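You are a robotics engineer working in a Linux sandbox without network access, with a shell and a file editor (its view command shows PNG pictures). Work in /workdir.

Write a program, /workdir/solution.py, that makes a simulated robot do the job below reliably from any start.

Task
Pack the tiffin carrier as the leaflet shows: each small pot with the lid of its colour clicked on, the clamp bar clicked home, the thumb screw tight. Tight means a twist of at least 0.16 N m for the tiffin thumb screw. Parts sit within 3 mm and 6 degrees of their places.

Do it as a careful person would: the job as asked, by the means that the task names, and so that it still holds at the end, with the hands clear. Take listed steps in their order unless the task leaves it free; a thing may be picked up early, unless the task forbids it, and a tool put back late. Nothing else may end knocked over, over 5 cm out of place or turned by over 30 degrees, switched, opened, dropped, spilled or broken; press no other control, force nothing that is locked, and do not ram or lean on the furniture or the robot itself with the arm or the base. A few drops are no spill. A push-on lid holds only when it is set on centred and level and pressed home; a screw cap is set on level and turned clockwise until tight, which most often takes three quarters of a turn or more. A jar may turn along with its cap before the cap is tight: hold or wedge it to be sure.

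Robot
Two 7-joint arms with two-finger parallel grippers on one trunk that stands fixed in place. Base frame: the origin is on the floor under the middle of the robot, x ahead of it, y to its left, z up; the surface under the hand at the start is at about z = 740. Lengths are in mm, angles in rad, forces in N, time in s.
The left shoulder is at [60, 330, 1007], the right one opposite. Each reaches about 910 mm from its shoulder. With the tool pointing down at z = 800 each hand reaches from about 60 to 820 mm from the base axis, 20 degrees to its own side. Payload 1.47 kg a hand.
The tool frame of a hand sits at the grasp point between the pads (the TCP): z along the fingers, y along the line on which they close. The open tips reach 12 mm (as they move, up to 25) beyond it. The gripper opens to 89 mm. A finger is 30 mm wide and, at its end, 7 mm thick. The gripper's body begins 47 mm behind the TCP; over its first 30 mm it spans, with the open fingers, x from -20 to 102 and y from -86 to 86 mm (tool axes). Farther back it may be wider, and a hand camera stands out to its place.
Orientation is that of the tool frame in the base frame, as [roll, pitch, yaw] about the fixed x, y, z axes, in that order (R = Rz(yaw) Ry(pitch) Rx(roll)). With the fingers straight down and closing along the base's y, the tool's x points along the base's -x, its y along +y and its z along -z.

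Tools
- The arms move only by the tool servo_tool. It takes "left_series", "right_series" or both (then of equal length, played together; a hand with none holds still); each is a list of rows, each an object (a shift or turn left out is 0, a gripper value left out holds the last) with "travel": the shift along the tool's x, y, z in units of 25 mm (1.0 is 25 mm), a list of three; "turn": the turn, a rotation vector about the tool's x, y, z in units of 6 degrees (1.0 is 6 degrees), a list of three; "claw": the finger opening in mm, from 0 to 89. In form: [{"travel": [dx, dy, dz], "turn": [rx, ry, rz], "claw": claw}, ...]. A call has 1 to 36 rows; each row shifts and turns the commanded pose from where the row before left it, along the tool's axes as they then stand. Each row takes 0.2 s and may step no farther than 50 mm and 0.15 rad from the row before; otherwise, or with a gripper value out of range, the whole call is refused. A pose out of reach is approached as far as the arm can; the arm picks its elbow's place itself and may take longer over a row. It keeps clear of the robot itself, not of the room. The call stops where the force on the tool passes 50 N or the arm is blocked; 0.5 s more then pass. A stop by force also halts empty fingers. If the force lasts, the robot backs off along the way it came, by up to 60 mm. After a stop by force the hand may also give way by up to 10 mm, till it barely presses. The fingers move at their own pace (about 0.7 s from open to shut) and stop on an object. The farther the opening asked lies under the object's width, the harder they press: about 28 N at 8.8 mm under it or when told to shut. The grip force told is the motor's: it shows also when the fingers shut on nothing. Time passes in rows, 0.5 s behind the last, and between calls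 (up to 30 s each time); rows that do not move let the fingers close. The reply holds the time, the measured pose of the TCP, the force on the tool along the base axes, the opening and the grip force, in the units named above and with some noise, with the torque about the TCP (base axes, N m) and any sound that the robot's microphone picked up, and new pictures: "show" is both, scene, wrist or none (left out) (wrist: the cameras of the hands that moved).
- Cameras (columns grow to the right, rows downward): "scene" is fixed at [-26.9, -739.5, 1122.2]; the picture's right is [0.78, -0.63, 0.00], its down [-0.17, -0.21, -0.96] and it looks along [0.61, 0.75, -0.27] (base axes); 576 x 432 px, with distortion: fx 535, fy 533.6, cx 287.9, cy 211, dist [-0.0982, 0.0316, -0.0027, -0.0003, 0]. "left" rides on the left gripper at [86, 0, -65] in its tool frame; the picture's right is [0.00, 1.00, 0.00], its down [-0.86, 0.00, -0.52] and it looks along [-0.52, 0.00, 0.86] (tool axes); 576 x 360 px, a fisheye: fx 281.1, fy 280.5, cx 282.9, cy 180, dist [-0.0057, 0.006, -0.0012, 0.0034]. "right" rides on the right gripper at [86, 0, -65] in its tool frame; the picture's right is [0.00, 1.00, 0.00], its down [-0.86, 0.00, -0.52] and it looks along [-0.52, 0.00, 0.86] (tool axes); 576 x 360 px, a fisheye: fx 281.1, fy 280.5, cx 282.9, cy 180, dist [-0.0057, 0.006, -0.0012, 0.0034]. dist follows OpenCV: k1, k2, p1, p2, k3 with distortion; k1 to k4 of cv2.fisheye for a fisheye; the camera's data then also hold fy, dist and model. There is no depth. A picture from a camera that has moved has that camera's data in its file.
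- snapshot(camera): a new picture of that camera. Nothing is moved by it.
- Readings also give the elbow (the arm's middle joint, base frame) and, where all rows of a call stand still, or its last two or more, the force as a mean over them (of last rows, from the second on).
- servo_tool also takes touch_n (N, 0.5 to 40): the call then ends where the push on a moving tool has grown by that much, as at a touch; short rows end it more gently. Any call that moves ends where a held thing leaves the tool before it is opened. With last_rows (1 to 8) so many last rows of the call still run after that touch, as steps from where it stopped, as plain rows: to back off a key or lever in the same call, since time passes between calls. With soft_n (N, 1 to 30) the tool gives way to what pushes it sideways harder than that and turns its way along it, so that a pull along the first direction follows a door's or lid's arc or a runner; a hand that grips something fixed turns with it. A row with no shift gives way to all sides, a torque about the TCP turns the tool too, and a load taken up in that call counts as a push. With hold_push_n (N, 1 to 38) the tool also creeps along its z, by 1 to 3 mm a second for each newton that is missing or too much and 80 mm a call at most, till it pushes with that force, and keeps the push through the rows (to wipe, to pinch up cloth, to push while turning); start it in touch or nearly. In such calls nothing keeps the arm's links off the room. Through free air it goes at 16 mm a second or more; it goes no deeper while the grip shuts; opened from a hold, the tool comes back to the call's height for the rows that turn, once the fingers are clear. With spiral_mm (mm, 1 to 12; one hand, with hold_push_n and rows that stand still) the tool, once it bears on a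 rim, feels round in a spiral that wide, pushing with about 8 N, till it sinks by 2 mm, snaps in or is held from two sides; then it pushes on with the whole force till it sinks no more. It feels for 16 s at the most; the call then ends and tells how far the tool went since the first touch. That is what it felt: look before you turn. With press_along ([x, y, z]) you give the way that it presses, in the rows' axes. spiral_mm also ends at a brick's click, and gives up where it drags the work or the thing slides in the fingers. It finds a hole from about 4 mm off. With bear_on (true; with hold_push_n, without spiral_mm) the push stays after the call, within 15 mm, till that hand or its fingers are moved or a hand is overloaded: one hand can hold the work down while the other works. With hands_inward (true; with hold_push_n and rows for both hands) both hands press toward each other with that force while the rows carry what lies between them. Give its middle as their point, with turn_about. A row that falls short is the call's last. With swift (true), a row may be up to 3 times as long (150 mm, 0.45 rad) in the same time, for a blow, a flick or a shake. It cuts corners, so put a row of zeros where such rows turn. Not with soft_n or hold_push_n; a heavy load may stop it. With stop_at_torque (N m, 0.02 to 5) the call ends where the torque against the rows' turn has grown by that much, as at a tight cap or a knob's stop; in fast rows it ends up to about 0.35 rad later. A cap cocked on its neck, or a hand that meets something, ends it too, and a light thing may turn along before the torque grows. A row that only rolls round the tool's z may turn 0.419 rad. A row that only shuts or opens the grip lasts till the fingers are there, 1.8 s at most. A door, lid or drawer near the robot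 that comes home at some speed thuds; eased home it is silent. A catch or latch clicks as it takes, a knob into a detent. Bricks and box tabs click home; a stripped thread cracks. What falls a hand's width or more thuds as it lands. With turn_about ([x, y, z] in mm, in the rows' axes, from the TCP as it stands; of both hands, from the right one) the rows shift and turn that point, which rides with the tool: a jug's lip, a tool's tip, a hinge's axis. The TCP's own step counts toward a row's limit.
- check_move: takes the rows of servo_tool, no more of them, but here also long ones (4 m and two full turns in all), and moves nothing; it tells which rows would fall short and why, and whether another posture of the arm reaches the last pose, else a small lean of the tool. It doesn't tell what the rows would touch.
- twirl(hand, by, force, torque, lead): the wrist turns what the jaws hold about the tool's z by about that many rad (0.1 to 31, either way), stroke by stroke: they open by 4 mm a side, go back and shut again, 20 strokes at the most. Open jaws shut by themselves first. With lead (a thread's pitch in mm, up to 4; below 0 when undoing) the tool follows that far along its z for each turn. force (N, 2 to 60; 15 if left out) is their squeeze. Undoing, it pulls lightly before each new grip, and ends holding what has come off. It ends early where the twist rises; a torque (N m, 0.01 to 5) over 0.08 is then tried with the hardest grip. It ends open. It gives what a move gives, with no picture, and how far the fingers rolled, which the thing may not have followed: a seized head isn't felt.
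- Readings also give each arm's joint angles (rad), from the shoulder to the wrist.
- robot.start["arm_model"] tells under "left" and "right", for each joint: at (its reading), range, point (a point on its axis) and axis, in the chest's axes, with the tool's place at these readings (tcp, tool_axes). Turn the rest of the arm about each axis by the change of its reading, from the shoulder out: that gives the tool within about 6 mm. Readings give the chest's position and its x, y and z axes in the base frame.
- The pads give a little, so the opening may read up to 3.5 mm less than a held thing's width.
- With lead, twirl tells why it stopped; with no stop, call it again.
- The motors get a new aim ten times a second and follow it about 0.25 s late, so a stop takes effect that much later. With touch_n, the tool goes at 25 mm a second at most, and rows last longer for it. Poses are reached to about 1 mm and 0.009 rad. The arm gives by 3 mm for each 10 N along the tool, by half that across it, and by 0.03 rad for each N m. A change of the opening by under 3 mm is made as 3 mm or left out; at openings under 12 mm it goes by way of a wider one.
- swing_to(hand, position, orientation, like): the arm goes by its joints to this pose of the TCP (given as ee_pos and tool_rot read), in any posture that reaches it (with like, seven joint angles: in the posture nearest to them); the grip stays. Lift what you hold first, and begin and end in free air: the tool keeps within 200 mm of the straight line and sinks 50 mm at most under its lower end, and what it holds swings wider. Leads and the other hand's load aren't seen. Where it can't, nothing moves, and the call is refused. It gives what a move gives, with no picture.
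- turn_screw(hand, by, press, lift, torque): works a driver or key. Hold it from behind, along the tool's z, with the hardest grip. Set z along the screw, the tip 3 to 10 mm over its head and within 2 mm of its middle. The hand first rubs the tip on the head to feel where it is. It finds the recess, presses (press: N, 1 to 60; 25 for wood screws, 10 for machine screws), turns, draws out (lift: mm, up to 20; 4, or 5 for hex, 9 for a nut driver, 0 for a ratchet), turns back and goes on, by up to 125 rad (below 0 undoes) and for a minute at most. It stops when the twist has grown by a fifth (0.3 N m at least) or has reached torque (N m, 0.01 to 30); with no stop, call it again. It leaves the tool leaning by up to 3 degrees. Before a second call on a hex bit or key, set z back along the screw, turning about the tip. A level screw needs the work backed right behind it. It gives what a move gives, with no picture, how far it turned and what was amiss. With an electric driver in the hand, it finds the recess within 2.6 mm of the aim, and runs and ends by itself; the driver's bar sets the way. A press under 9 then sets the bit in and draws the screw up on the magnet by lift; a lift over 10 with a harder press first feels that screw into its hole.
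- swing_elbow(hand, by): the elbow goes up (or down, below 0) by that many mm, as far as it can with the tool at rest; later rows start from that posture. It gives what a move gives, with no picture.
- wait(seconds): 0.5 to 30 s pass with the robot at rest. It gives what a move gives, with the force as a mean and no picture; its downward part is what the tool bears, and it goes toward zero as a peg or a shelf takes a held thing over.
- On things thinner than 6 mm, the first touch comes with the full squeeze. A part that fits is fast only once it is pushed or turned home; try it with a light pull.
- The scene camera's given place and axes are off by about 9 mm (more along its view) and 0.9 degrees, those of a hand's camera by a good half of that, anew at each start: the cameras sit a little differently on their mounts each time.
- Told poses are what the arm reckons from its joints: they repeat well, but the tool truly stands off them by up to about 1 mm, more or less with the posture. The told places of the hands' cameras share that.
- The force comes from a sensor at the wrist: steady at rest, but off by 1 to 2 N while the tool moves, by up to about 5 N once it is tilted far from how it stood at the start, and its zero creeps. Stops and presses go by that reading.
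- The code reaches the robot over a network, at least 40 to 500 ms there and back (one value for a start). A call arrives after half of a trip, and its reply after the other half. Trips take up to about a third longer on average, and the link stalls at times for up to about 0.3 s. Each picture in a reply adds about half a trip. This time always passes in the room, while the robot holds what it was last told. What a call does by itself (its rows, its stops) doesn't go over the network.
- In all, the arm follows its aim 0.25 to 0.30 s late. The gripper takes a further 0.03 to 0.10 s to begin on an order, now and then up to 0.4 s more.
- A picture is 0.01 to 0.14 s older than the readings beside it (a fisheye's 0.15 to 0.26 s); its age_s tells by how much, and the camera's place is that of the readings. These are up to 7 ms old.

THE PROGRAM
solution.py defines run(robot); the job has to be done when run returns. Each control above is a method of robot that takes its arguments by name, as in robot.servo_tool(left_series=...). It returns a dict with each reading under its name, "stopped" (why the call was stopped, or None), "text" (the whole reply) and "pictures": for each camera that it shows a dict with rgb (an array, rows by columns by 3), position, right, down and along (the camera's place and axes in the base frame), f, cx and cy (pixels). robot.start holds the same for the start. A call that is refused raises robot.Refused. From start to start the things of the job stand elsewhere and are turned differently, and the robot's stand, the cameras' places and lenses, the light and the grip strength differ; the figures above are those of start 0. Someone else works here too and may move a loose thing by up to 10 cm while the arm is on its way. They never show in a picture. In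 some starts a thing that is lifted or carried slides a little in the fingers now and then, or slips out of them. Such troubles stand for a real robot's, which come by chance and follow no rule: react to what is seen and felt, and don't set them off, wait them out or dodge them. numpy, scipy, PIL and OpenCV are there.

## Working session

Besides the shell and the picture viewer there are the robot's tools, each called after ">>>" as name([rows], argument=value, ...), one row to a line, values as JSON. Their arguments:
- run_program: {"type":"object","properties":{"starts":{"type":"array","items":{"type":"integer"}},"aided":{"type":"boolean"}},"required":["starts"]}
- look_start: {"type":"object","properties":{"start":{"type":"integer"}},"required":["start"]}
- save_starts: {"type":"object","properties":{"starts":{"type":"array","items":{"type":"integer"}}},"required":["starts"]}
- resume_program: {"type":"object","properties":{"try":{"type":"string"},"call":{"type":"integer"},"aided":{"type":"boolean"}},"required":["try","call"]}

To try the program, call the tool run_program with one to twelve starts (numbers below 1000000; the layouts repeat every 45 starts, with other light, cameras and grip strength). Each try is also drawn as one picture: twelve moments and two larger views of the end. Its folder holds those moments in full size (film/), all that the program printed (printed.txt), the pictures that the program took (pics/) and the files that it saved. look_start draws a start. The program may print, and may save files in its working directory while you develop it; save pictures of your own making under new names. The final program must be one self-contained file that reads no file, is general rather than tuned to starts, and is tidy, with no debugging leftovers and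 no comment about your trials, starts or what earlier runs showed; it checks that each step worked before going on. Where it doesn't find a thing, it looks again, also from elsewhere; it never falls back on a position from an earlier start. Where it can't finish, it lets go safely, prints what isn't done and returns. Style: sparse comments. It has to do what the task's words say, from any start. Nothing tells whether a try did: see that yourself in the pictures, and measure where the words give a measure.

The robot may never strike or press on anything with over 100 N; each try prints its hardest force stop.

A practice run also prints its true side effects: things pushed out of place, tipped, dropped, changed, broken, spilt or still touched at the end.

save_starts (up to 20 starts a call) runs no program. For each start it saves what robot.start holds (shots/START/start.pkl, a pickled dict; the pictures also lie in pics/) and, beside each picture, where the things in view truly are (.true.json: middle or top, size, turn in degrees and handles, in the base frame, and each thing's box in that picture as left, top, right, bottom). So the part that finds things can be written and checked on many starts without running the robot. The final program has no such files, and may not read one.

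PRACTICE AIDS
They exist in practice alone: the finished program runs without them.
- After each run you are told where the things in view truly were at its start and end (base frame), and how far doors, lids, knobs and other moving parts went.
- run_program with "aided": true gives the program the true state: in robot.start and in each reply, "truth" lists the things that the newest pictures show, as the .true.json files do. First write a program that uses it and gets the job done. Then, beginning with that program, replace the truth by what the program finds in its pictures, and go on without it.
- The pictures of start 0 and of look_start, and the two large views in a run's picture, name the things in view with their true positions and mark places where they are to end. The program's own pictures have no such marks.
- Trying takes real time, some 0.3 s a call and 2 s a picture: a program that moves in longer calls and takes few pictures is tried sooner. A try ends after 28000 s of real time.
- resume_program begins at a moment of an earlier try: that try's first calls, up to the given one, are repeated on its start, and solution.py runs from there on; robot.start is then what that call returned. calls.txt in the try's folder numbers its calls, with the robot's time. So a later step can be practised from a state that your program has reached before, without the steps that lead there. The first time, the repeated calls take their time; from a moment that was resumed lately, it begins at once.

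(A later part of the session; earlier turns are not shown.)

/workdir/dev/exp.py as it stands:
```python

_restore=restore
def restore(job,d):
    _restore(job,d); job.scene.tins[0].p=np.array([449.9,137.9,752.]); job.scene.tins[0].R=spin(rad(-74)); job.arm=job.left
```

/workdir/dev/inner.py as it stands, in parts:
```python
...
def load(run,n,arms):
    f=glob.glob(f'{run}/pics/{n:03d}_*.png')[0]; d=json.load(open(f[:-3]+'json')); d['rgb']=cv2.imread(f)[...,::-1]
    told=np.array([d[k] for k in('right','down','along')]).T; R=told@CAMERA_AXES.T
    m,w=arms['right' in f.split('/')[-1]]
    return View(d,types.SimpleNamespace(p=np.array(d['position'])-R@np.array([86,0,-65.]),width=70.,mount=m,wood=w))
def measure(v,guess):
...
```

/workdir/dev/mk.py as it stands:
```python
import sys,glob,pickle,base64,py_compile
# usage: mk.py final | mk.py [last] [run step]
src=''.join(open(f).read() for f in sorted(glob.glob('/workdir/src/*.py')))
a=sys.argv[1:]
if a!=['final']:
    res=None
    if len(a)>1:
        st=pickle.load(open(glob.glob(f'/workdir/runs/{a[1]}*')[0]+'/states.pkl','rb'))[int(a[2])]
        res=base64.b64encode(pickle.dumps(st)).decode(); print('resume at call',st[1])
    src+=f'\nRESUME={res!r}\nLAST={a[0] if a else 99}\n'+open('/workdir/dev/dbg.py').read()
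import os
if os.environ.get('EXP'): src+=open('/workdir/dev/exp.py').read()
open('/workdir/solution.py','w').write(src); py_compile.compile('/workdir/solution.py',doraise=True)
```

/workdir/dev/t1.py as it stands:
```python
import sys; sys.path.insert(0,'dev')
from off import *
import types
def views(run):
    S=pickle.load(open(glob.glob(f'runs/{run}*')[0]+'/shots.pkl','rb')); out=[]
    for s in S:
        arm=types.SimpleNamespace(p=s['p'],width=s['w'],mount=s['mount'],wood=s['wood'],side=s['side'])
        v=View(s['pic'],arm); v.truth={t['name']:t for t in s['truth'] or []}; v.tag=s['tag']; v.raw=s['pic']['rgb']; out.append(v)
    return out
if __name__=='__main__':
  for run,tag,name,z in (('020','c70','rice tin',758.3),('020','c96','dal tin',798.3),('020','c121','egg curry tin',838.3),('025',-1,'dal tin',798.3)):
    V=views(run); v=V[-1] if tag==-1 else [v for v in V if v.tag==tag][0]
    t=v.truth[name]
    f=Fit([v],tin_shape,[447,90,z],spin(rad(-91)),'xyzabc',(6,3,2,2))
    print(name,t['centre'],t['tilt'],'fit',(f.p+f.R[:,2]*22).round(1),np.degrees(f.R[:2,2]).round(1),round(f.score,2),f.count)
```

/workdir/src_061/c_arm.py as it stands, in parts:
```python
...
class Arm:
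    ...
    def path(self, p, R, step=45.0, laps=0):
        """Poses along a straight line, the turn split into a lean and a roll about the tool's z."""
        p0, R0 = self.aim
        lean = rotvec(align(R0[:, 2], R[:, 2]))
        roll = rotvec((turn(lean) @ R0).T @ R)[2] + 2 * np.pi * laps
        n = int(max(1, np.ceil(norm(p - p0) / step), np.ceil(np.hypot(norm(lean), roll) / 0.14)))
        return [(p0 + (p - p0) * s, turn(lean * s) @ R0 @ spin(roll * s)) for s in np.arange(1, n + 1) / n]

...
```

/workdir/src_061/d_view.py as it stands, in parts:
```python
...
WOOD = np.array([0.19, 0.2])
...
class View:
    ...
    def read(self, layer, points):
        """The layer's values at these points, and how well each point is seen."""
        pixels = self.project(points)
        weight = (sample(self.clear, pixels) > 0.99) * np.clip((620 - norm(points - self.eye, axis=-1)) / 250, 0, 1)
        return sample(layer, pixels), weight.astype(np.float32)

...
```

>>> run_program(starts=[31,32,33,34,35,36,37])

```text
start 31: the program ran to its end; ended at 1154 s after 523 calls; force stops 0; side effects: none; picture: runs/061_start31/film.png
truly, at the start (base frame, mm): rice tin middle [558.0, 154.0, 774.0], turned 171.0 degrees; dal tin middle [595.0, 374.0, 774.0], turned -148.0 degrees; egg curry tin middle [337.0, 402.0, 774.0], turned -104.0 degrees; divided tin middle [370.0, 165.0, 774.0], turned -90.0 degrees; chutney pot middle [299.0, -392.0, 764.0], turned -64.0 degrees; laddoo middle [415.0, -160.0, 768.0], turned 13.0 degrees; pickle pot middle [384.0, -263.0, 764.0], turned 136.0 degrees; laddoo middle [289.0, -274.0, 768.0], turned 100.0 degrees; tiffin lid middle [627.0, -258.0, 763.0], turned -82.0 degrees; chutney pot lid middle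 [294.0, -138.0, 758.0], turned -26.0 degrees; pickle pot lid middle [486.0, -123.0, 758.0], turned 159.0 degrees; tiffin clamp bar middle [535.0, -355.0, 770.0], turned -90.0 degrees; tiffin thumb screw middle [364.0, -169.0, 767.0], turned -13.0 degrees; tiffin frame middle [500.0, -10.0, 856.0], turned -90.0 degrees; tiffin parts board middle [450.0, -10.0, 757.0], turned -90.0 degrees
truly, at the end (base frame, mm): rice tin middle [501.0, -10.0, 780.0], turned 90.0 degrees; dal tin middle [501.0, -10.0, 820.0], turned 90.0 degrees; egg curry tin middle [501.0, -10.0, 860.0], turned 91.0 degrees; divided tin middle [501.0, -11.0, 900.0], turned -90.0 degrees; chutney pot middle [534.0, -11.0, 895.0], turned -76.0 degrees; laddoo middle [502.0, 23.0, 899.0], turned 82.0 degrees; pickle pot middle [467.0, -11.0, 895.0], turned 125.0 degrees; laddoo middle [501.0, -45.0, 899.0], turned 180.0 degrees; tiffin lid middle [501.0, -11.0, 931.0], turned 0.0 degrees; chutney pot lid middle [534.0, -11.0, 904.0], turned -57.0 degrees; pickle pot lid middle [467.0, -11.0, 904.0], turned -104.0 degrees; tiffin clamp bar middle [501.0, -10.0, 957.0], turned 91.0 degrees; tiffin thumb screw middle [501.0, -10.0, 964.0], turned -84.0 degrees
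Trouble: stopped in row 5 (right hand): the held thing left the tool; the commanded pose is now the measured one
Trouble: stopped in row 4 (right hand): the held thing left the tool; the commanded pose is now the measured one

start 32: the program ran to its end; ended at 1013 s after 461 calls; force stops 0; side effects: none; picture: runs/061_start32/film.png
truly, at the start (base frame, mm): rice tin middle [657.0, 259.0, 774.0], turned -9.0 degrees; dal tin middle [640.0, 435.0, 774.0], turned 110.0 degrees; egg curry tin middle [418.0, 479.0, 774.0], turned 157.0 degrees; divided tin middle [446.0, 293.0, 774.0], turned -66.0 degrees; chutney pot middle [380.0, -166.0, 764.0], turned -84.0 degrees; laddoo middle [422.0, -270.0, 768.0], turned -143.0 degrees; pickle pot middle [357.0, -293.0, 764.0], turned -104.0 degrees; laddoo middle [502.0, -302.0, 768.0], turned 55.0 degrees; tiffin lid middle [606.0, -84.0, 765.0], turned -15.0 degrees; chutney pot lid middle [419.0, -8.0, 758.0], turned 103.0 degrees; pickle pot lid middle [438.0, 102.0, 758.0], turned -89.0 degrees; tiffin clamp bar middle [585.0, -255.0, 770.0], turned -90.0 degrees; tiffin thumb screw middle [461.0, -155.0, 767.0], turned -46.0 degrees; tiffin frame middle [550.0, 90.0, 856.0], turned -90.0 degrees; tiffin parts board middle [500.0, 90.0, 757.0], turned -90.0 degrees
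truly, at the end (base frame, mm): rice tin middle [550.0, 89.0, 780.0], turned -90.0 degrees; dal tin middle [549.0, 89.0, 820.0], turned 89.0 degrees; egg curry tin middle [549.0, 89.0, 860.0], turned 90.0 degrees; divided tin middle [549.0, 89.0, 900.0], turned -90.0 degrees; chutney pot middle [581.0, 90.0, 895.0], turned -104.0 degrees; laddoo middle [548.0, 122.0, 899.0], turned -8.0 degrees; pickle pot middle [514.0, 90.0, 895.0], turned -105.0 degrees; laddoo middle [547.0, 56.0, 899.0], turned 145.0 degrees; tiffin lid middle [549.0, 89.0, 932.0], turned -35.0 degrees; chutney pot lid middle [581.0, 90.0, 904.0], turned 104.0 degrees; tiffin clamp bar middle [550.0, 90.0, 957.0], turned -91.0 degrees; tiffin thumb screw middle [550.0, 90.0, 964.0], turned -56.0 degrees
Trouble: stopped in row 22 (right hand): the held thing left the tool; the commanded pose is now the measured one

start 33: the program ran to its end; ended at 1274 s after 504 calls; force stops 0; side effects: none; picture: runs/061_start33/film.png
truly, at the start (base frame, mm): rice tin middle [485.0, 265.0, 774.0], turned -90.0 degrees; dal tin middle [561.0, 480.0, 774.0], turned 119.0 degrees; egg curry tin middle [350.0, 538.0, 772.0], turned -160.0 degrees; divided tin middle [305.0, 235.0, 774.0], turned -97.0 degrees; chutney pot middle [395.0, -271.0, 764.0], turned 34.0 degrees; laddoo middle [437.0, -432.0, 757.0], turned -13.0 degrees; pickle pot middle [264.0, 64.0, 764.0], turned -148.0 degrees; laddoo middle [345.0, 17.0, 768.0], turned -20.0 degrees; tiffin lid middle [523.0, -87.0, 765.0], turned 3.0 degrees; chutney pot lid middle [313.0, -157.0, 758.0], turned 27.0 degrees; pickle pot lid middle [350.0, 95.0, 758.0], turned 67.0 degrees; tiffin clamp bar middle [485.0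, -255.0, 770.0], turned -90.0 degrees; tiffin thumb screw middle [315.0, -78.0, 767.0], turned 16.0 degrees; tiffin frame middle [450.0, 90.0, 856.0], turned -90.0 degrees; tiffin parts board middle [400.0, 90.0, 757.0], turned -90.0 degrees; tiffin leaflet middle [710.0, 44.0, 873.0], turned -92.0 degrees
truly, at the end (base frame, mm): rice tin middle [448.0, 88.0, 780.0], turned 90.0 degrees; dal tin middle [448.0, 88.0, 820.0], turned 91.0 degrees; egg curry tin middle [448.0, 88.0, 860.0], turned 90.0 degrees; divided tin middle [447.0, 89.0, 900.0], turned -90.0 degrees; chutney pot middle [480.0, 88.0, 895.0], turned 24.0 degrees; laddoo middle [448.0, 123.0, 900.0], turned 86.0 degrees; pickle pot middle [415.0, 89.0, 895.0], turned 164.0 degrees; tiffin lid middle [447.0, 89.0, 931.0], turned -17.0 degrees; chutney pot lid middle [480.0, 88.0, 904.0], turned -4.0 degrees; tiffin clamp bar middle [449.0, 89.0, 957.0], turned -90.0 degrees; tiffin thumb screw middle [449.0, 89.0, 964.0], turned -53.0 degrees
Trouble: the second laddoo does not sit in its place

start 34: the program ran to its end; ended at 1317 s after 637 calls; force stops 0; side effects: none; picture: runs/061_start34/film.png
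truly, at the start (base frame, mm): rice tin middle [527.0, 260.0, 774.0], turned -73.0 degrees; dal tin middle [515.0, 449.0, 774.0], turned 24.0 degrees; egg curry tin middle [326.0, 470.0, 774.0], turned -71.0 degrees; divided tin middle [273.0, 296.0, 774.0], turned 90.0 degrees; chutney pot middle [356.0, -367.0, 757.0], turned -1.0 degrees; laddoo middle [419.0, -226.0, 768.0], turned -88.0 degrees; pickle pot middle [411.0, -332.0, 764.0], turned -159.0 degrees; laddoo middle [277.0, -258.0, 768.0], turned -70.0 degrees; tiffin lid middle [579.0, -160.0, 763.0], turned -7.0 degrees; chutney pot lid middle [435.0, -38.0, 758.0], turned 35.0 degrees; pickle pot lid middle [434.0, -139.0, 758.0], turned -74.0 degrees; tiffin clamp bar middle [485.0, -255.0, 770.0], turned -90.0 degrees; tiffin thumb screw middle [368.0, -268.0, 767.0], turned 52.0 degrees; tiffin frame middle [450.0, 90.0, 856.0], turned -90.0 degrees; tiffin parts board middle [400.0, 90.0, 757.0], turned -90.0 degrees; tiffin leaflet middle [781.0, -8.0, 873.0], turned -85.0 degrees
truly, at the end (base frame, mm): rice tin middle [450.0, 90.0, 780.0], turned -98.0 degrees; dal tin middle [450.0, 91.0, 820.0], turned 82.0 degrees; egg curry tin middle [450.0, 91.0, 860.0], turned 81.0 degrees; divided tin middle [450.0, 91.0, 900.0], turned -99.0 degrees; chutney pot middle [483.0, 85.0, 895.0], turned 78.0 degrees; laddoo middle [454.0, 124.0, 899.0], turned -17.0 degrees; pickle pot middle [417.0, 95.0, 895.0], turned -166.0 degrees; laddoo middle [444.0, 58.0, 899.0], turned 2.0 degrees; tiffin lid middle [450.0, 91.0, 931.0], turned -156.0 degrees; chutney pot lid middle [483.0, 85.0, 904.0], turned -106.0 degrees; pickle pot lid middle [417.0, 95.0, 904.0], turned -102.0 degrees; tiffin clamp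 bar middle [450.0, 91.0, 957.0], turned -98.0 degrees; tiffin thumb screw middle [450.0, 91.0, 964.0], turned -79.0 degrees
Trouble: the egg curry tin does not go into its place

start 35: the program ran to its end; ended at 1071 s after 461 calls; force stops 0; side effects: none; picture: runs/061_start35/film.png
truly, at the start (base frame, mm): rice tin middle [521.0, 312.0, 774.0], turned 95.0 degrees; dal tin middle [550.0, 502.0, 774.0], turned 1.0 degrees; egg curry tin middle [364.0, 553.0, 774.0], turned 98.0 degrees; divided tin middle [353.0, 239.0, 774.0], turned 76.0 degrees; chutney pot middle [311.0, -282.0, 764.0], turned 130.0 degrees; laddoo middle [295.0, 60.0, 768.0], turned 143.0 degrees; pickle pot middle [357.0, -176.0, 764.0], turned -11.0 degrees; laddoo middle [356.0, 69.0, 768.0], turned 16.0 degrees; tiffin lid middle [549.0, -23.0, 765.0], turned -69.0 degrees; chutney pot lid middle [405.0, -279.0, 758.0], turned -141.0 degrees; pickle pot lid middle [414.0, -75.0, 758.0], turned 109.0 degrees; tiffin clamp bar middle [535.0, -205.0, 770.0], turned -90.0 degrees; tiffin thumb screw middle [471.0, -143.0, 767.0], turned 72.0 degrees; tiffin frame middle [500.0, 140.0, 856.0], turned -90.0 degrees; tiffin parts board middle [450.0, 140.0, 757.0], turned -90.0 degrees; tiffin leaflet middle [754.0, 233.0, 873.0], turned -86.0 degrees
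truly, at the end (base frame, mm): rice tin middle [500.0, 140.0, 780.0], turned -92.0 degrees; dal tin middle [499.0, 140.0, 820.0], turned -94.0 degrees; egg curry tin middle [499.0, 141.0, 860.0], turned 87.0 degrees; divided tin middle [499.0, 141.0, 900.0], turned 87.0 degrees; chutney pot middle [532.0, 138.0, 895.0], turned 121.0 degrees; laddoo middle [500.0, 175.0, 899.0], turned 180.0 degrees; pickle pot middle [466.0, 142.0, 895.0], turned -37.0 degrees; laddoo middle [496.0, 108.0, 899.0], turned 42.0 degrees; tiffin lid middle [499.0, 141.0, 931.0], turned -101.0 degrees; chutney pot lid middle [532.0, 138.0, 904.0], turned -80.0 degrees; pickle pot lid middle [466.0, 142.0, 904.0], turned 74.0 degrees; tiffin clamp bar middle [500.0, 141.0, 957.0], turned -93.0 degrees; tiffin thumb screw middle [500.0, 141.0, 964.0], turned -71.0 degrees; tiffin frame middle [500.0, 141.0, 856.0], turned -93.0 degrees; tiffin parts board middle [450.0, 140.0, 757.0], turned -90.0 degrees

start 36: the program ran to its end; ended at 1215 s after 469 calls; force stops 0; side effects: none; picture: runs/061_start36/film.png
truly, at the start (base frame, mm): rice tin middle [509.0, 212.0, 774.0], turned 77.0 degrees; dal tin middle [545.0, 432.0, 774.0], turned 120.0 degrees; egg curry tin middle [354.0, 485.0, 772.0], turned 80.0 degrees; divided tin middle [299.0, 222.0, 774.0], turned 89.0 degrees; chutney pot middle [432.0, -358.0, 764.0], turned -139.0 degrees; laddoo middle [381.0, -188.0, 768.0], turned -169.0 degrees; pickle pot middle [205.0, -58.0, 757.0], turned -93.0 degrees; laddoo middle [371.0, -128.0, 768.0], turned 144.0 degrees; tiffin lid middle [485.0, -140.0, 765.0], turned -90.0 degrees; chutney pot lid middle [408.0, -283.0, 758.0], turned 52.0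 degrees; pickle pot lid middle [320.0, -5.0, 758.0], turned -86.0 degrees; tiffin clamp bar middle [485.0, -305.0, 770.0], turned -90.0 degrees; tiffin thumb screw middle [292.0, -198.0, 767.0], turned 23.0 degrees; tiffin frame middle [450.0, 40.0, 856.0], turned -90.0 degrees; tiffin parts board middle [400.0, 40.0, 757.0], turned -90.0 degrees; tiffin leaflet middle [745.0, -59.0, 873.0], turned -79.0 degrees
truly, at the end (base frame, mm): rice tin middle [450.0, 40.0, 780.0], turned -90.0 degrees; dal tin middle [449.0, 40.0, 820.0], turned 89.0 degrees; egg curry tin middle [450.0, 41.0, 860.0], turned -90.0 degrees; divided tin middle [450.0, 40.0, 900.0], turned 90.0 degrees; chutney pot middle [483.0, 40.0, 895.0], turned -147.0 degrees; laddoo middle [451.0, 7.0, 899.0], turned -108.0 degrees; pickle pot middle [416.0, 41.0, 895.0], turned -130.0 degrees; laddoo middle [452.0, 73.0, 899.0], turned -157.0 degrees; tiffin lid middle [450.0, 40.0, 931.0], turned -110.0 degrees; chutney pot lid middle [483.0, 40.0, 904.0], turned 49.0 degrees; tiffin clamp bar middle [451.0, 40.0, 957.0], turned -90.0 degrees; tiffin thumb screw middle [451.0, 40.0, 964.0], turned -74.0 degrees

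start 37: the program ran to its end; ended at 1115 s after 460 calls; force stops 0; side effects: none; picture: runs/061_start37/film.png
truly, at the start (base frame, mm): rice tin middle [485.0, 265.0, 774.0], turned -90.0 degrees; dal tin middle [546.0, 446.0, 774.0], turned -58.0 degrees; egg curry tin middle [318.0, 531.0, 773.0], turned 133.0 degrees; divided tin middle [318.0, 287.0, 774.0], turned 72.0 degrees; chutney pot middle [403.0, -321.0, 764.0], turned 87.0 degrees; laddoo middle [367.0, -142.0, 768.0], turned 32.0 degrees; pickle pot middle [353.0, 2.0, 764.0], turned 73.0 degrees; laddoo middle [268.0, -165.0, 768.0], turned -38.0 degrees; tiffin lid middle [523.0, -66.0, 765.0], turned -172.0 degrees; chutney pot lid middle [264.0, -315.0, 758.0], turned -126.0 degrees; pickle pot lid middle [314.0, 75.0, 758.0], turned 147.0 degrees; tiffin clamp bar middle [485.0, -255.0, 770.0], turned -90.0 degrees; tiffin thumb screw middle [293.0, -3.0, 767.0], turned -114.0 degrees; tiffin frame middle [450.0, 90.0, 856.0], turned -90.0 degrees; tiffin parts board middle [400.0, 90.0, 757.0], turned -90.0 degrees; tiffin leaflet middle [770.0, 110.0, 873.0], turned -90.0 degrees
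truly, at the end (base frame, mm): rice tin middle [449.0, 88.0, 780.0], turned 90.0 degrees; dal tin middle [449.0, 88.0, 820.0], turned -91.0 degrees; egg curry tin middle [449.0, 88.0, 860.0], turned 90.0 degrees; divided tin middle [450.0, 89.0, 900.0], turned 89.0 degrees; chutney pot middle [484.0, 88.0, 895.0], turned 86.0 degrees; laddoo middle [451.0, 122.0, 899.0], turned 91.0 degrees; laddoo middle [449.0, 55.0, 899.0], turned 20.0 degrees; tiffin lid middle [449.0, 89.0, 931.0], turned 167.0 degrees; chutney pot lid middle [484.0, 88.0, 904.0], turned -146.0 degrees; tiffin clamp bar middle [449.0, 90.0, 957.0], turned -90.0 degrees; tiffin thumb screw middle [449.0, 90.0, 964.0], turned -49.0 degrees
Trouble: stopped in row 7 (right hand): the held thing left the tool; the commanded pose is now the measured one
```

```bash
cd /workdir; cat dev/pp.py; cat dev/inner.py; for r in 061_start32 061_start33 061_start34 061_start36 061_start37 055_start27; do echo $r; ls runs/$r/pics | grep png | sed 's/.png//;s/_left/l/;s/_right/r/' | tail -42 | tr '\n' ' '; echo; done
```

```text
"""pp.py RUN cols scale n,n,..|a-b : crops of the program's own pictures around the carrier -> dev/a.png"""
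import sys,glob,json,cv2,numpy as np
run=glob.glob('runs/'+sys.argv[1]+'*')[0]; cols=int(sys.argv[2]); k=float(sys.argv[3])
fs=sorted(glob.glob(run+'/pics/*.png')); num=lambda f:int(f.split('/')[-1][:3])
if '-' in sys.argv[4]: a,b=map(int,sys.argv[4].split('-')); fs=[f for f in fs if a<=num(f)<=b]
else: fs=[f for f in fs if num(f) in map(int,sys.argv[4].split(','))]
ims=[]
for f in fs:
    im=cv2.imread(f)[20:300,148:428]; im=np.clip((im/255.)**0.75*255,0,255).astype(np.uint8)
    im=cv2.resize(im,None,fx=k,fy=k,interpolation=cv2.INTER_CUBIC); cv2.putText(im,f.split('/')[-1][:5],(4,16),0,0.55,(0,255,255),2); ims.append(im)
while len(ims)%cols: ims.append(ims[0]*0)
cv2.imwrite('dev/a.png',np.vstack([np.hstack(ims[i:i+cols]) for i in range(0,len(ims),cols)])); print([num(f) for f in fs])
"""inner.py RUN MOUNTRUN n,n,..: pots and laddoos relative to the divided tin, from a try's own pictures"""
import sys,json; sys.path.insert(0,'dev')
from t1 import *
def load(run,n,arms):
    f=glob.glob(f'{run}/pics/{n:03d}_*.png')[0]; d=json.load(open(f[:-3]+'json')); d['rgb']=cv2.imread(f)[...,::-1]
    told=np.array([d[k] for k in('right','down','along')]).T; R=told@CAMERA_AXES.T
    m,w=arms['right' in f.split('/')[-1]]
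    return View(d,types.SimpleNamespace(p=np.array(d['position'])-R@np.array([86,0,-65.]),width=70.,mount=m,wood=w))
def measure(v,guess):
    pts=ground(at(guess,878.3),100); m=edge_maps([v],pts,[Tin.ring])[0]
    tin=Fit([v],tin_rim,pts[np.unravel_index(m.argmax(),m.shape)],None,'xy',(6,3,2))
    light=[v.colour[...,0]]; yaws=rad(np.arange(-12,12.1,.25)); sc=[]
    for y in yaws:
        ways=np.array([heading(y+rad(a)) for a in (45,135,225,315)])
        sc.append(ridges([v],tin.p+UP*17+ways[:,None]*np.arange(6,45)[:,None],3.5*np.roll(ways,1,0)[:,None]).sum())
    yaw=yaws[np.argmax(sc)]; R=spin(yaw); out='tin %s %.2f yaw %.1f'%(tin.p[:2].round(1),tin.score,np.degrees(yaw))
    for name,shape,d,z in(('red',cap_top,(-33,0),21),('green',cap_top,(33,0),21),('L-',laddoo_shape,(0,-33),5),('L+',laddoo_shape,(0,33),5)):
        p=tin.p+R@[*d,z]; f=surest(Fit([v],shape,p,None,'xy',r) for r in((6,3,2),(16,8,4,2)))
        if f.score>0.4: e=(f.p-p)@R; out+=' | %s %.1f,%.1f (%.1f)'%(name,e[0],e[1],norm(e[:2]))
    return out
if __name__=='__main__':
    run=glob.glob('runs/'+sys.argv[1]+'*')[0]; st=pickle.load(open(glob.glob('runs/'+sys.argv[2]+'*')[0]+'/states.pkl','rb'))[1][2]
    for n in map(int,sys.argv[3].split(',')): print(n,measure(load(run,n,st['arms']),st['things']['frame'][0]))
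061_start32
256r 258r 265r 273r 288r 290r 292r 299r 307r 323r 331r 333r 336r 338r 340r 348r 355r 359r 361r 363r 370r 376r 379r 381r 384r 386r 388r 395r 408r 410r 412r 414r 416r 423r 431r 447r 449r 452r 462r 468r 477r 479r 
061_start33
291r 293r 304r 311r 329r 331r 334r 336r 338r 346r 353r 357r 359r 361r 368r 376r 388r 396r 399r 410r 418r 421r 429r 431r 434r 436r 438r 446r 457r 459r 461r 463r 466r 473r 480r 499r 501r 503r 512r 519r 527r 529r 
061_start34
450r 452r 454r 464r 471r 490r 492r 500r 503r 505r 507r 515r 523r 526r 528r 530r 537r 545r 548r 550r 553r 555r 557r 564r 576r 578r 580r 582r 584r 591r 598r 606r 621r 623r 625r 640r 642r 644r 653r 659r 669r 671r 
061_start36
252r 254r 262r 269r 289r 291r 293r 303r 311r 329r 331r 335r 337r 339r 349r 357r 360r 362r 364r 371r 379r 382r 384r 392r 396r 398r 400r 410r 422r 424r 426r 428r 430r 437r 445r 461r 463r 465r 475r 481r 490r 492r 
061_start37
264r 266r 268r 276r 280r 282r 284r 292r 299r 319r 321r 330r 333r 335r 337r 344r 352r 355r 357r 359r 366r 374r 377r 379r 382r 384r 386r 394r 406r 408r 410r 412r 415r 425r 432r 451r 453r 455r 466r 472r 480r 482r 
055_start27
273r 283r 290r 309r 318r 320r 328r 331r 333r 335r 343r 350r 354r 356r 358r 365r 373r 376r 378r 381r 383r 385r 392r 404r 406r 408r 410r 412r 420r 427r 447r 449r 451r 453r 455r 470r 472r 474r 483r 489r 498r 500r 
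```

```bash
cd /workdir; cat > dev/last_in.py <<'E'
"""last_in.py RUNPREFIX...: the last view into the open carrier of each try, measured with the told camera place"""
import sys,json; sys.path.insert(0,'dev')
from inner import *
import re
tiles=[]
for run in sorted(r for a in sys.argv[1:] for r in glob.glob('runs/'+a+'*')):
    arms=[(np.zeros(7)+1e-9,WOOD)]*2; best=None
    fs=sorted(glob.glob(run+'/pics/*_[lr]*.png'))
    for f in fs[::-1][10:45]:
        d=json.load(open(f[:-3]+'json')); n=int(f.split('/')[-1][:3])
        if not 1055<d['position'][2]<1063 or abs(d['right'][1])<0.999: continue
        v=load(run,n,arms); out=measure(v,v.p+[40,0,0])
        if out.count('|')==4: best=(n,out,f); break
    print(run[5:],best and best[:2])
    if best:
        im=cv2.imread(best[2])[50:290,168:408]; im=np.clip((im/255.)**0.75*255,0,255).astype(np.uint8); im=cv2.resize(im,None,fx=1.25,fy=1.25,interpolation=cv2.INTER_CUBIC)
        cv2.putText(im,run[9:]+' %d'%best[0],(4,16),0,0.55,(0,255,255),2); tiles.append(im)
while len(tiles)%4: tiles.append(tiles[0]*0)
cv2.imwrite('dev/a.png',np.vstack([np.hstack(tiles[i:i+4]) for i in range(0,len(tiles),4)]))
E
timeout 500 python3 dev/last_in.py 061 055_start27
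```

```text
055_start27 (378, 'tin [453.9  90.4] 0.34 yaw -1.8 | red -1.1,-0.0 (1.1) | green -3.7,1.0 (3.8) | L- -1.2,1.8 (2.2) | L+ -3.9,-0.1 (3.9)')
061_start31 (415, 'tin [504.5 -10.9] 0.97 yaw 1.0 | red -0.9,-0.1 (0.9) | green -0.4,-0.2 (0.5) | L- -0.9,-0.7 (1.2) | L+ 0.6,0.4 (0.7)')
061_start32 (381, 'tin [538.6  92.8] 0.30 yaw -4.5 | red 2.4,-6.0 (6.5) | green -1.1,-0.5 (1.2) | L- 4.1,-1.6 (4.4) | L+ 0.2,-4.3 (4.3)')
061_start33 (431, 'tin [446.2  93.5] 0.40 yaw 1.0 | red -0.2,1.1 (1.1) | green -0.8,0.0 (0.8) | L- -1.0,0.0 (1.0) | L+ -0.2,2.6 (2.6)')
061_start34 (550, 'tin [445.   94.2] 0.29 yaw 0.5 | red 3.3,2.9 (4.4) | green 6.4,-3.4 (7.3) | L- -1.4,-0.7 (1.5) | L+ 6.4,2.2 (6.8)')
061_start35 (385, 'tin [498.9 133.5] 0.37 yaw -3.0 | red -1.7,-1.6 (2.3) | green -1.3,-1.4 (1.9) | L- -2.6,-1.0 (2.7) | L+ -2.9,1.5 (3.3)')
061_start36 (392, 'tin [454.5  42. ] 0.62 yaw 0.0 | red 0.2,-0.2 (0.3) | green -0.7,-0.6 (0.9) | L- 0.5,-0.1 (0.5) | L+ 1.3,-0.8 (1.5)')
061_start37 (379, 'tin [447.7  91.7] 0.71 yaw -0.2 | red 1.0,0.5 (1.1) | green 0.2,-0.0 (0.3) | L- -0.1,0.0 (0.1) | L+ 1.1,0.8 (1.4)')
```

View /workdir/dev/a.png

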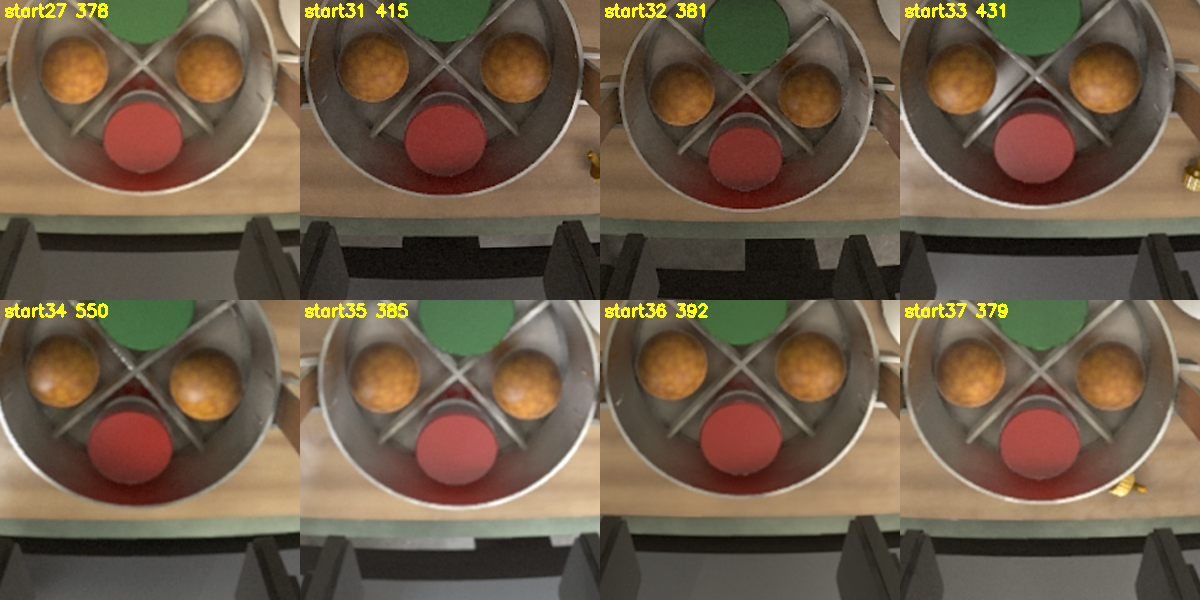

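```bash
cd /workdir; python3 - <<'E'
s=open('dev/inner.py').read()
s=s.replace("None,'xy',(6,3,2))\n","None,'xyz',(12,6,3,2,2))\n",1)
open('dev/inner.py','w').write(s)
E
timeout 500 python3 dev/last_in.py 061 055_start27; ls runs/061_start34/pics | grep png | sed 's/.png//;s/_left/l/;s/_right/r/' | head -90 | tr '\n' ' '
```

```text
055_start27 (378, 'tin [450.   90.8] 0.93 yaw 0.2 | red -0.1,-0.2 (0.2) | green 0.4,-0.6 (0.7) | L- -0.4,0.4 (0.6) | L+ -0.8,0.3 (0.9)')
061_start31 (415, 'tin [504.2 -10.9] 0.98 yaw 1.2 | red -0.9,0.1 (0.9) | green -0.2,-0.3 (0.4) | L- -1.0,-0.8 (1.3) | L+ 0.8,0.4 (0.9)')
061_start32 (381, 'tin [537.   89.3] 0.94 yaw -0.2 | red -0.5,0.3 (0.6) | green -0.0,0.3 (0.3) | L- -1.4,0.1 (1.4) | L+ -0.6,0.4 (0.7)')
061_start33 (431, 'tin [446.2  93.5] 0.86 yaw 0.8 | red 0.3,0.9 (0.9) | green -0.6,0.2 (0.6) | L- -0.4,0.2 (0.5) | L+ 0.2,2.3 (2.4)')
061_start34 (550, 'tin [451.5  94.1] 0.82 yaw -6.2 | red 0.5,-0.4 (0.6) | green 0.5,-0.3 (0.5) | L- -0.9,0.3 (0.9) | L+ -1.3,0.9 (1.5)')
061_start35 (385, 'tin [498.6 133.1] 0.99 yaw -2.5 | red 0.3,-0.6 (0.7) | green -0.2,-1.0 (1.0) | L- -1.5,0.2 (1.5) | L+ -1.2,1.5 (1.9)')
061_start36 (392, 'tin [453.5  41.5] 0.90 yaw 0.2 | red 0.4,0.4 (0.5) | green 0.0,-0.4 (0.4) | L- 0.8,0.1 (0.8) | L+ 1.9,-0.0 (1.9)')
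061_start37 (379, 'tin [447.5  91.9] 0.98 yaw -0.2 | red 0.5,0.1 (0.5) | green 0.4,-0.3 (0.5) | L- -0.3,-0.4 (0.5) | L+ 0.9,0.8 (1.2)')
000l 000r 000_scene 006l 009l 011l 017r 019r 022r 024r 027r 031r 033r 036r 040r 043r 049l 052l 054l 058l 061l 064l 066l 068l 072l 074l 076l 085l 097l 099l 102l 104l 106l 114l 126l 128l 131l 133l 135l 143l 150l 156l 163l 170l 176l 183l 189l 196l 203l 209l 216l 229l 231l 233l 236l 238l 240l 247l 254l 260l 267l 276l 278l 280l 282l 284l 294l 296l 298l 305l 314l 316l 320r 322r 324r 334r 341r 345r 347r 349r 368r 370r 372r 379r 387r 390r 392r 394r 401r 409r 
```

View /workdir/runs/061_start34/film.png

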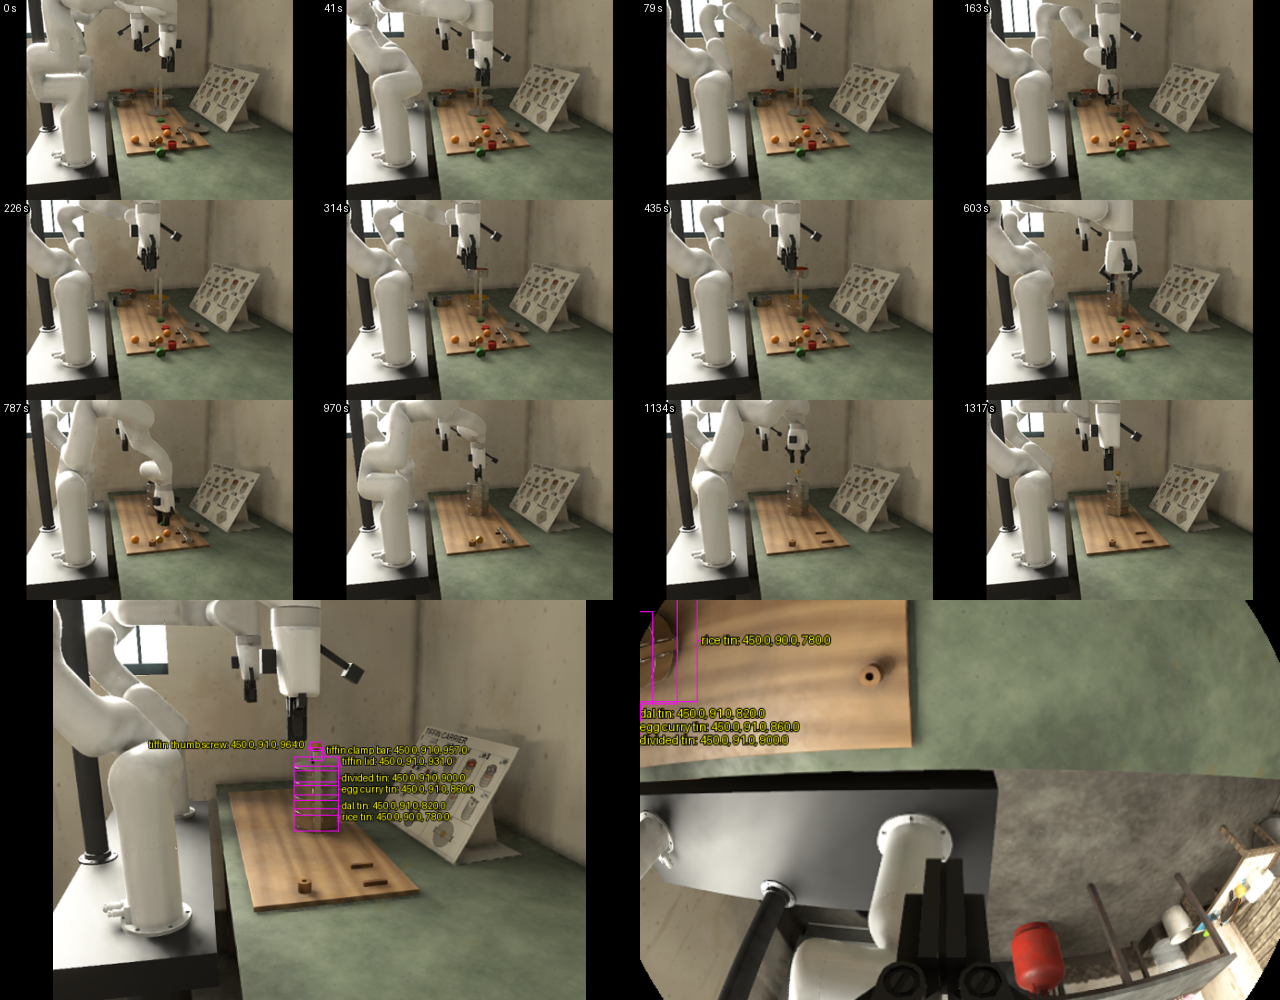

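```bash
cd /workdir; python3 - <<'E'
import cv2,glob,numpy as np
ns=[76,97,99,114,126,128,135,143,150,170,189,216,229,231,240,247]
ims=[]
for n in ns:
    f=glob.glob(f'runs/061_start34/pics/{n:03d}_*.png')[0]; im=cv2.imread(f)[0:330,120:500]; im=np.clip((im/255.)**0.75*255,0,255).astype(np.uint8)
    im=cv2.resize(im,None,fx=0.9,fy=0.9); cv2.putText(im,str(n),(4,16),0,0.55,(0,255,255),2); ims.append(im)
cv2.imwrite('dev/a.png',np.vstack([np.hstack(ims[i:i+4]) for i in range(0,16,4)]))
E
python3 dev/mk.py 5
```

```text
(no output)
```

View /workdir/dev/a.png

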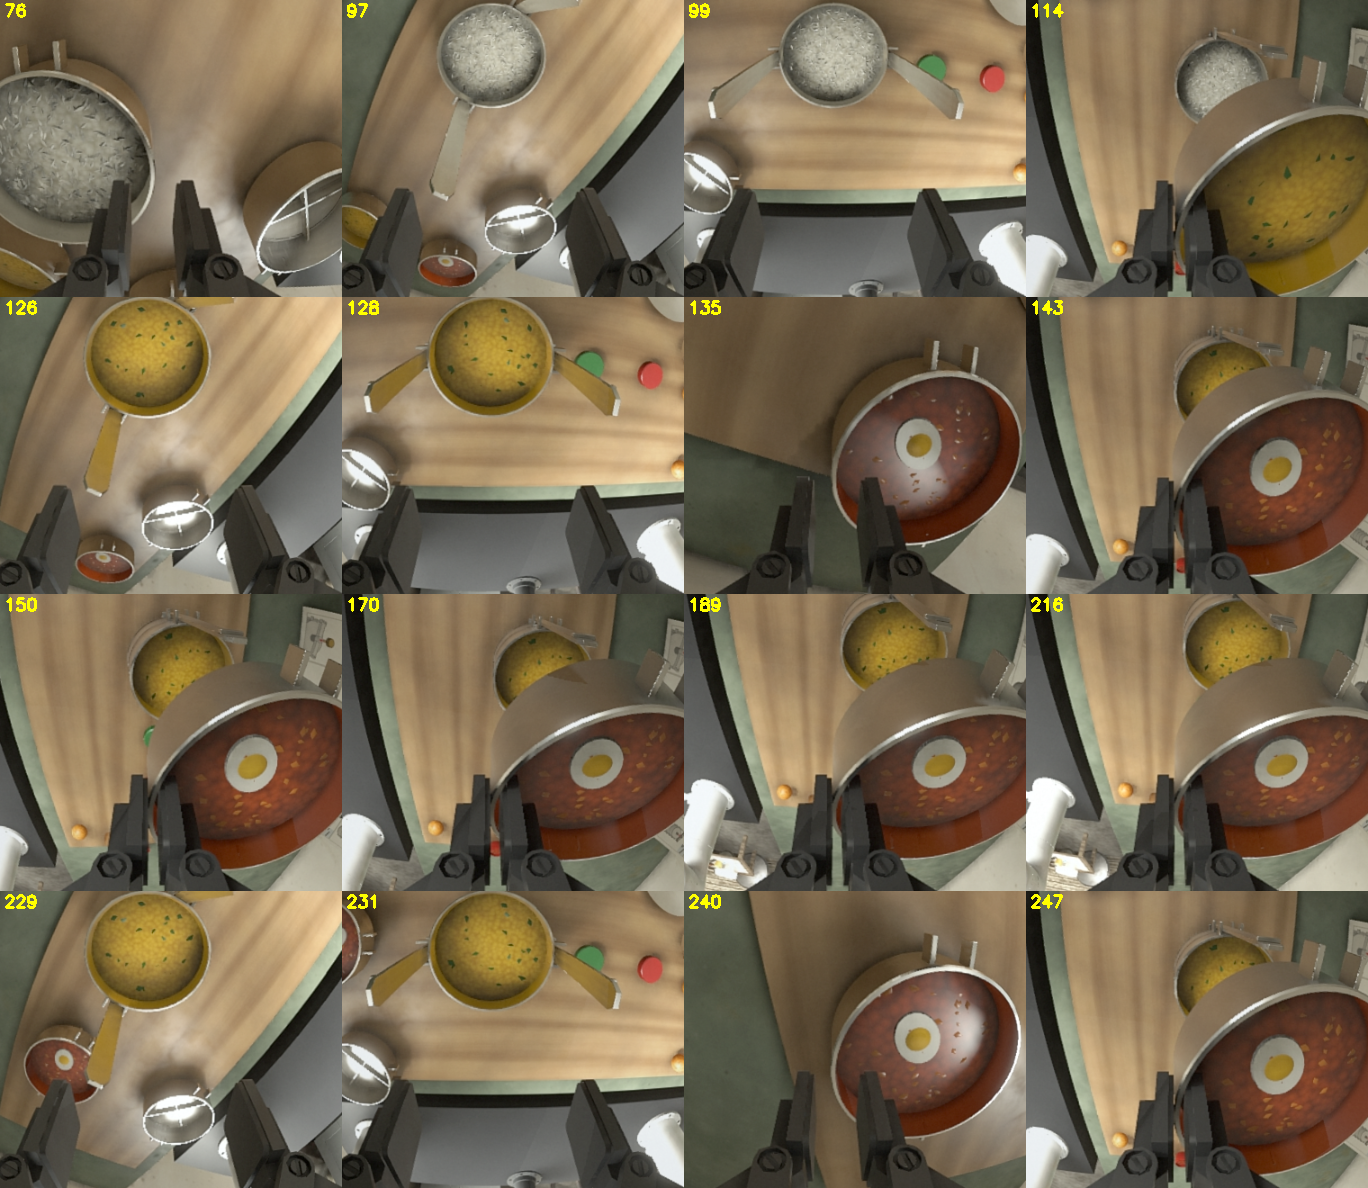

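>>> run_program(starts=[34], aided=true)

```text
start 34: the program ran to its end; ended at 319 s after 146 calls; force stops 0; side effects: none; picture: runs/062_start34/film.png
truly, at the start (base frame, mm): rice tin middle [527.0, 260.0, 774.0], turned -73.0 degrees; dal tin middle [515.0, 449.0, 774.0], turned 24.0 degrees; egg curry tin middle [326.0, 470.0, 774.0], turned -71.0 degrees; divided tin middle [273.0, 296.0, 774.0], turned 90.0 degrees; chutney pot middle [356.0, -367.0, 757.0], turned -1.0 degrees; laddoo middle [419.0, -226.0, 768.0], turned -88.0 degrees; pickle pot middle [411.0, -332.0, 764.0], turned -159.0 degrees; laddoo middle [277.0, -258.0, 768.0], turned -70.0 degrees; tiffin lid middle [579.0, -160.0, 763.0], turned -7.0 degrees; chutney pot lid middle [435.0, -38.0, 758.0], turned 35.0 degrees; pickle pot lid middle [434.0, -139.0, 758.0], turned -74.0 degrees; tiffin clamp bar middle [485.0, -255.0, 770.0], turned -90.0 degrees; tiffin thumb screw middle [368.0, -268.0, 767.0], turned 52.0 degrees; tiffin frame middle [450.0, 90.0, 856.0], turned -90.0 degrees; tiffin parts board middle [400.0, 90.0, 757.0], turned -90.0 degrees; tiffin leaflet middle [781.0, -8.0, 873.0], turned -85.0 degrees
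truly, at the end (base frame, mm): rice tin middle [451.0, 90.0, 780.0], turned -92.0 degrees; dal tin middle [450.0, 90.0, 820.0], turned 89.0 degrees; egg curry tin middle [450.0, 90.0, 860.0], turned 88.0 degrees; divided tin middle [449.0, 90.0, 900.0], turned 89.0 degrees; chutney pot middle [356.0, -367.0, 757.0], turned -1.0 degrees; laddoo middle [419.0, -226.0, 768.0], turned -88.0 degrees; pickle pot middle [411.0, -332.0, 764.0], turned -159.0 degrees; laddoo middle [277.0, -258.0, 768.0], turned -70.0 degrees; tiffin lid middle [579.0, -160.0, 763.0], turned -7.0 degrees; chutney pot lid middle [435.0, -38.0, 758.0], turned 35.0 degrees; pickle pot lid middle [434.0, -139.0, 758.0], turned -74.0 degrees; tiffin clamp bar middle [485.0, -255.0, 770.0], turned -90.0 degrees; tiffin thumb screw middle [370.0, -268.0, 767.0], turned 9.0 degrees
steps done 5 calls 146 shots 42 348s
```

```bash
cd /workdir; python3 - <<'E'
import glob,re,numpy as np,collections
rows=[]
for f in sorted(glob.glob('runs/0[4-6]*/log.txt')):
    cur=None;n=0
    for l in open(f):
        if l.startswith('STEP') or '!! set_aside' in l: n=0;cur=None
        m=re.match(r'    hold (.* tin) \[(.*?)\] ax \[(.*?)\]',l)
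        if m: cur=(m[1],[float(a) for a in m[2].split()],[float(a) for a in m[3].split()])
        m=re.match(r'    lower (\w+) want \[(.*?)\] got \[(.*?)\]',l)
        if m and cur:
            rows.append((f[5:-8],cur[0],n,np.hypot(*cur[2]),m[1]=='True',float(m[3].split()[2]),float(m[2].split()[2]),cur[1][2])); n+=1; cur=None
print(len(rows))
for lo,hi in ((0,1),(1,2),(2,3),(3,5),(5,8),(8,12),(12,90)):
    R=[r for r in rows if lo<=r[3]<hi]; print(lo,hi,len(R),sum(r[4] for r in R))
for n in range(12):
    R=[r for r in rows if r[2]==n]; print('try',n,len(R),sum(r[4] for r in R))
for r in rows:
    if r[3]>3: print(r)
E
```

```text
375
0 1 195 165
1 2 138 106
2 3 20 8
3 5 15 5
5 8 3 2
8 12 3 0
12 90 1 0
try 0 285 255
try 1 32 13
try 2 19 8
try 3 11 3
try 4 8 1
try 5 7 4
try 6 3 0
try 7 3 1
try 8 2 0
try 9 2 0
try 10 2 0
try 11 1 1
('043_start51', 'egg curry tin', 6, np.float64(3.6), False, 948.3, 838.3, 65.0)
('043_start51', 'egg curry tin', 7, np.float64(8.2), False, 926.7, 838.3, 64.4)
('043_start51', 'egg curry tin', 8, np.float64(10.031948963187562), False, 947.1, 838.3, 64.0)
('043_start51', 'egg curry tin', 9, np.float64(11.03675676999362), False, 926.4, 838.3, 62.9)
('043_start51', 'egg curry tin', 10, np.float64(13.874076545846213), False, 948.9, 838.3, 62.1)
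('043_start51', 'egg curry tin', 3, np.float64(3.5341194094144583), False, 950.7, 838.3, 54.8)
('043_start51', 'egg curry tin', 4, np.float64(7.057619995437555), False, 933.2, 838.3, 53.5)
('043_start51', 'egg curry tin', 5, np.float64(7.2180329730474355), True, 838.8, 838.3, 53.3)
('045_start51', 'divided tin', 1, np.float64(3.0886890422961004), False, 944.5, 878.3, 56.7)
('045_start51', 'divided tin', 2, np.float64(6.11310068623117), True, 878.0, 878.3, 56.1)
('045_start57', 'rice tin', 0, np.float64(3.67967389859482), True, 758.1, 758.3, 55.7)
('049_start69', 'rice tin', 2, np.float64(3.3734255586865998), False, 753.5, 758.3, 70.2)
('049_start69', 'rice tin', 3, np.float64(3.6496575181789317), False, 752.6, 758.3, 71.2)
('049_start69', 'rice tin', 4, np.float64(3.6496575181789317), False, 752.8, 758.3, 71.0)
('049_start69', 'rice tin', 5, np.float64(3.733630940518894), True, 754.9, 758.3, 71.8)
('050_start90', 'divided tin', 2, np.float64(3.6878177829171546), True, 876.4, 878.3, 60.1)
('050_start98', 'rice tin', 0, np.float64(3.6), False, 924.1, 758.3, 66.3)
('050_start98', 'rice tin', 1, np.float64(3.006659275674582), False, 944.4, 758.3, 67.1)
('050_start98', 'rice tin', 2, np.float64(3.3105890714493698), True, 756.4, 758.3, 64.7)
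('052_start95', 'egg curry tin', 0, np.float64(3.3837848631377265), False, 934.2, 838.3, 52.7)
('053_start108', 'rice tin', 0, np.float64(3.1304951684997055), False, 760.9, 758.3, 54.8)
('053_start108', 'rice tin', 1, np.float64(3.269556544854363), True, 759.1, 758.3, 56.1)
```

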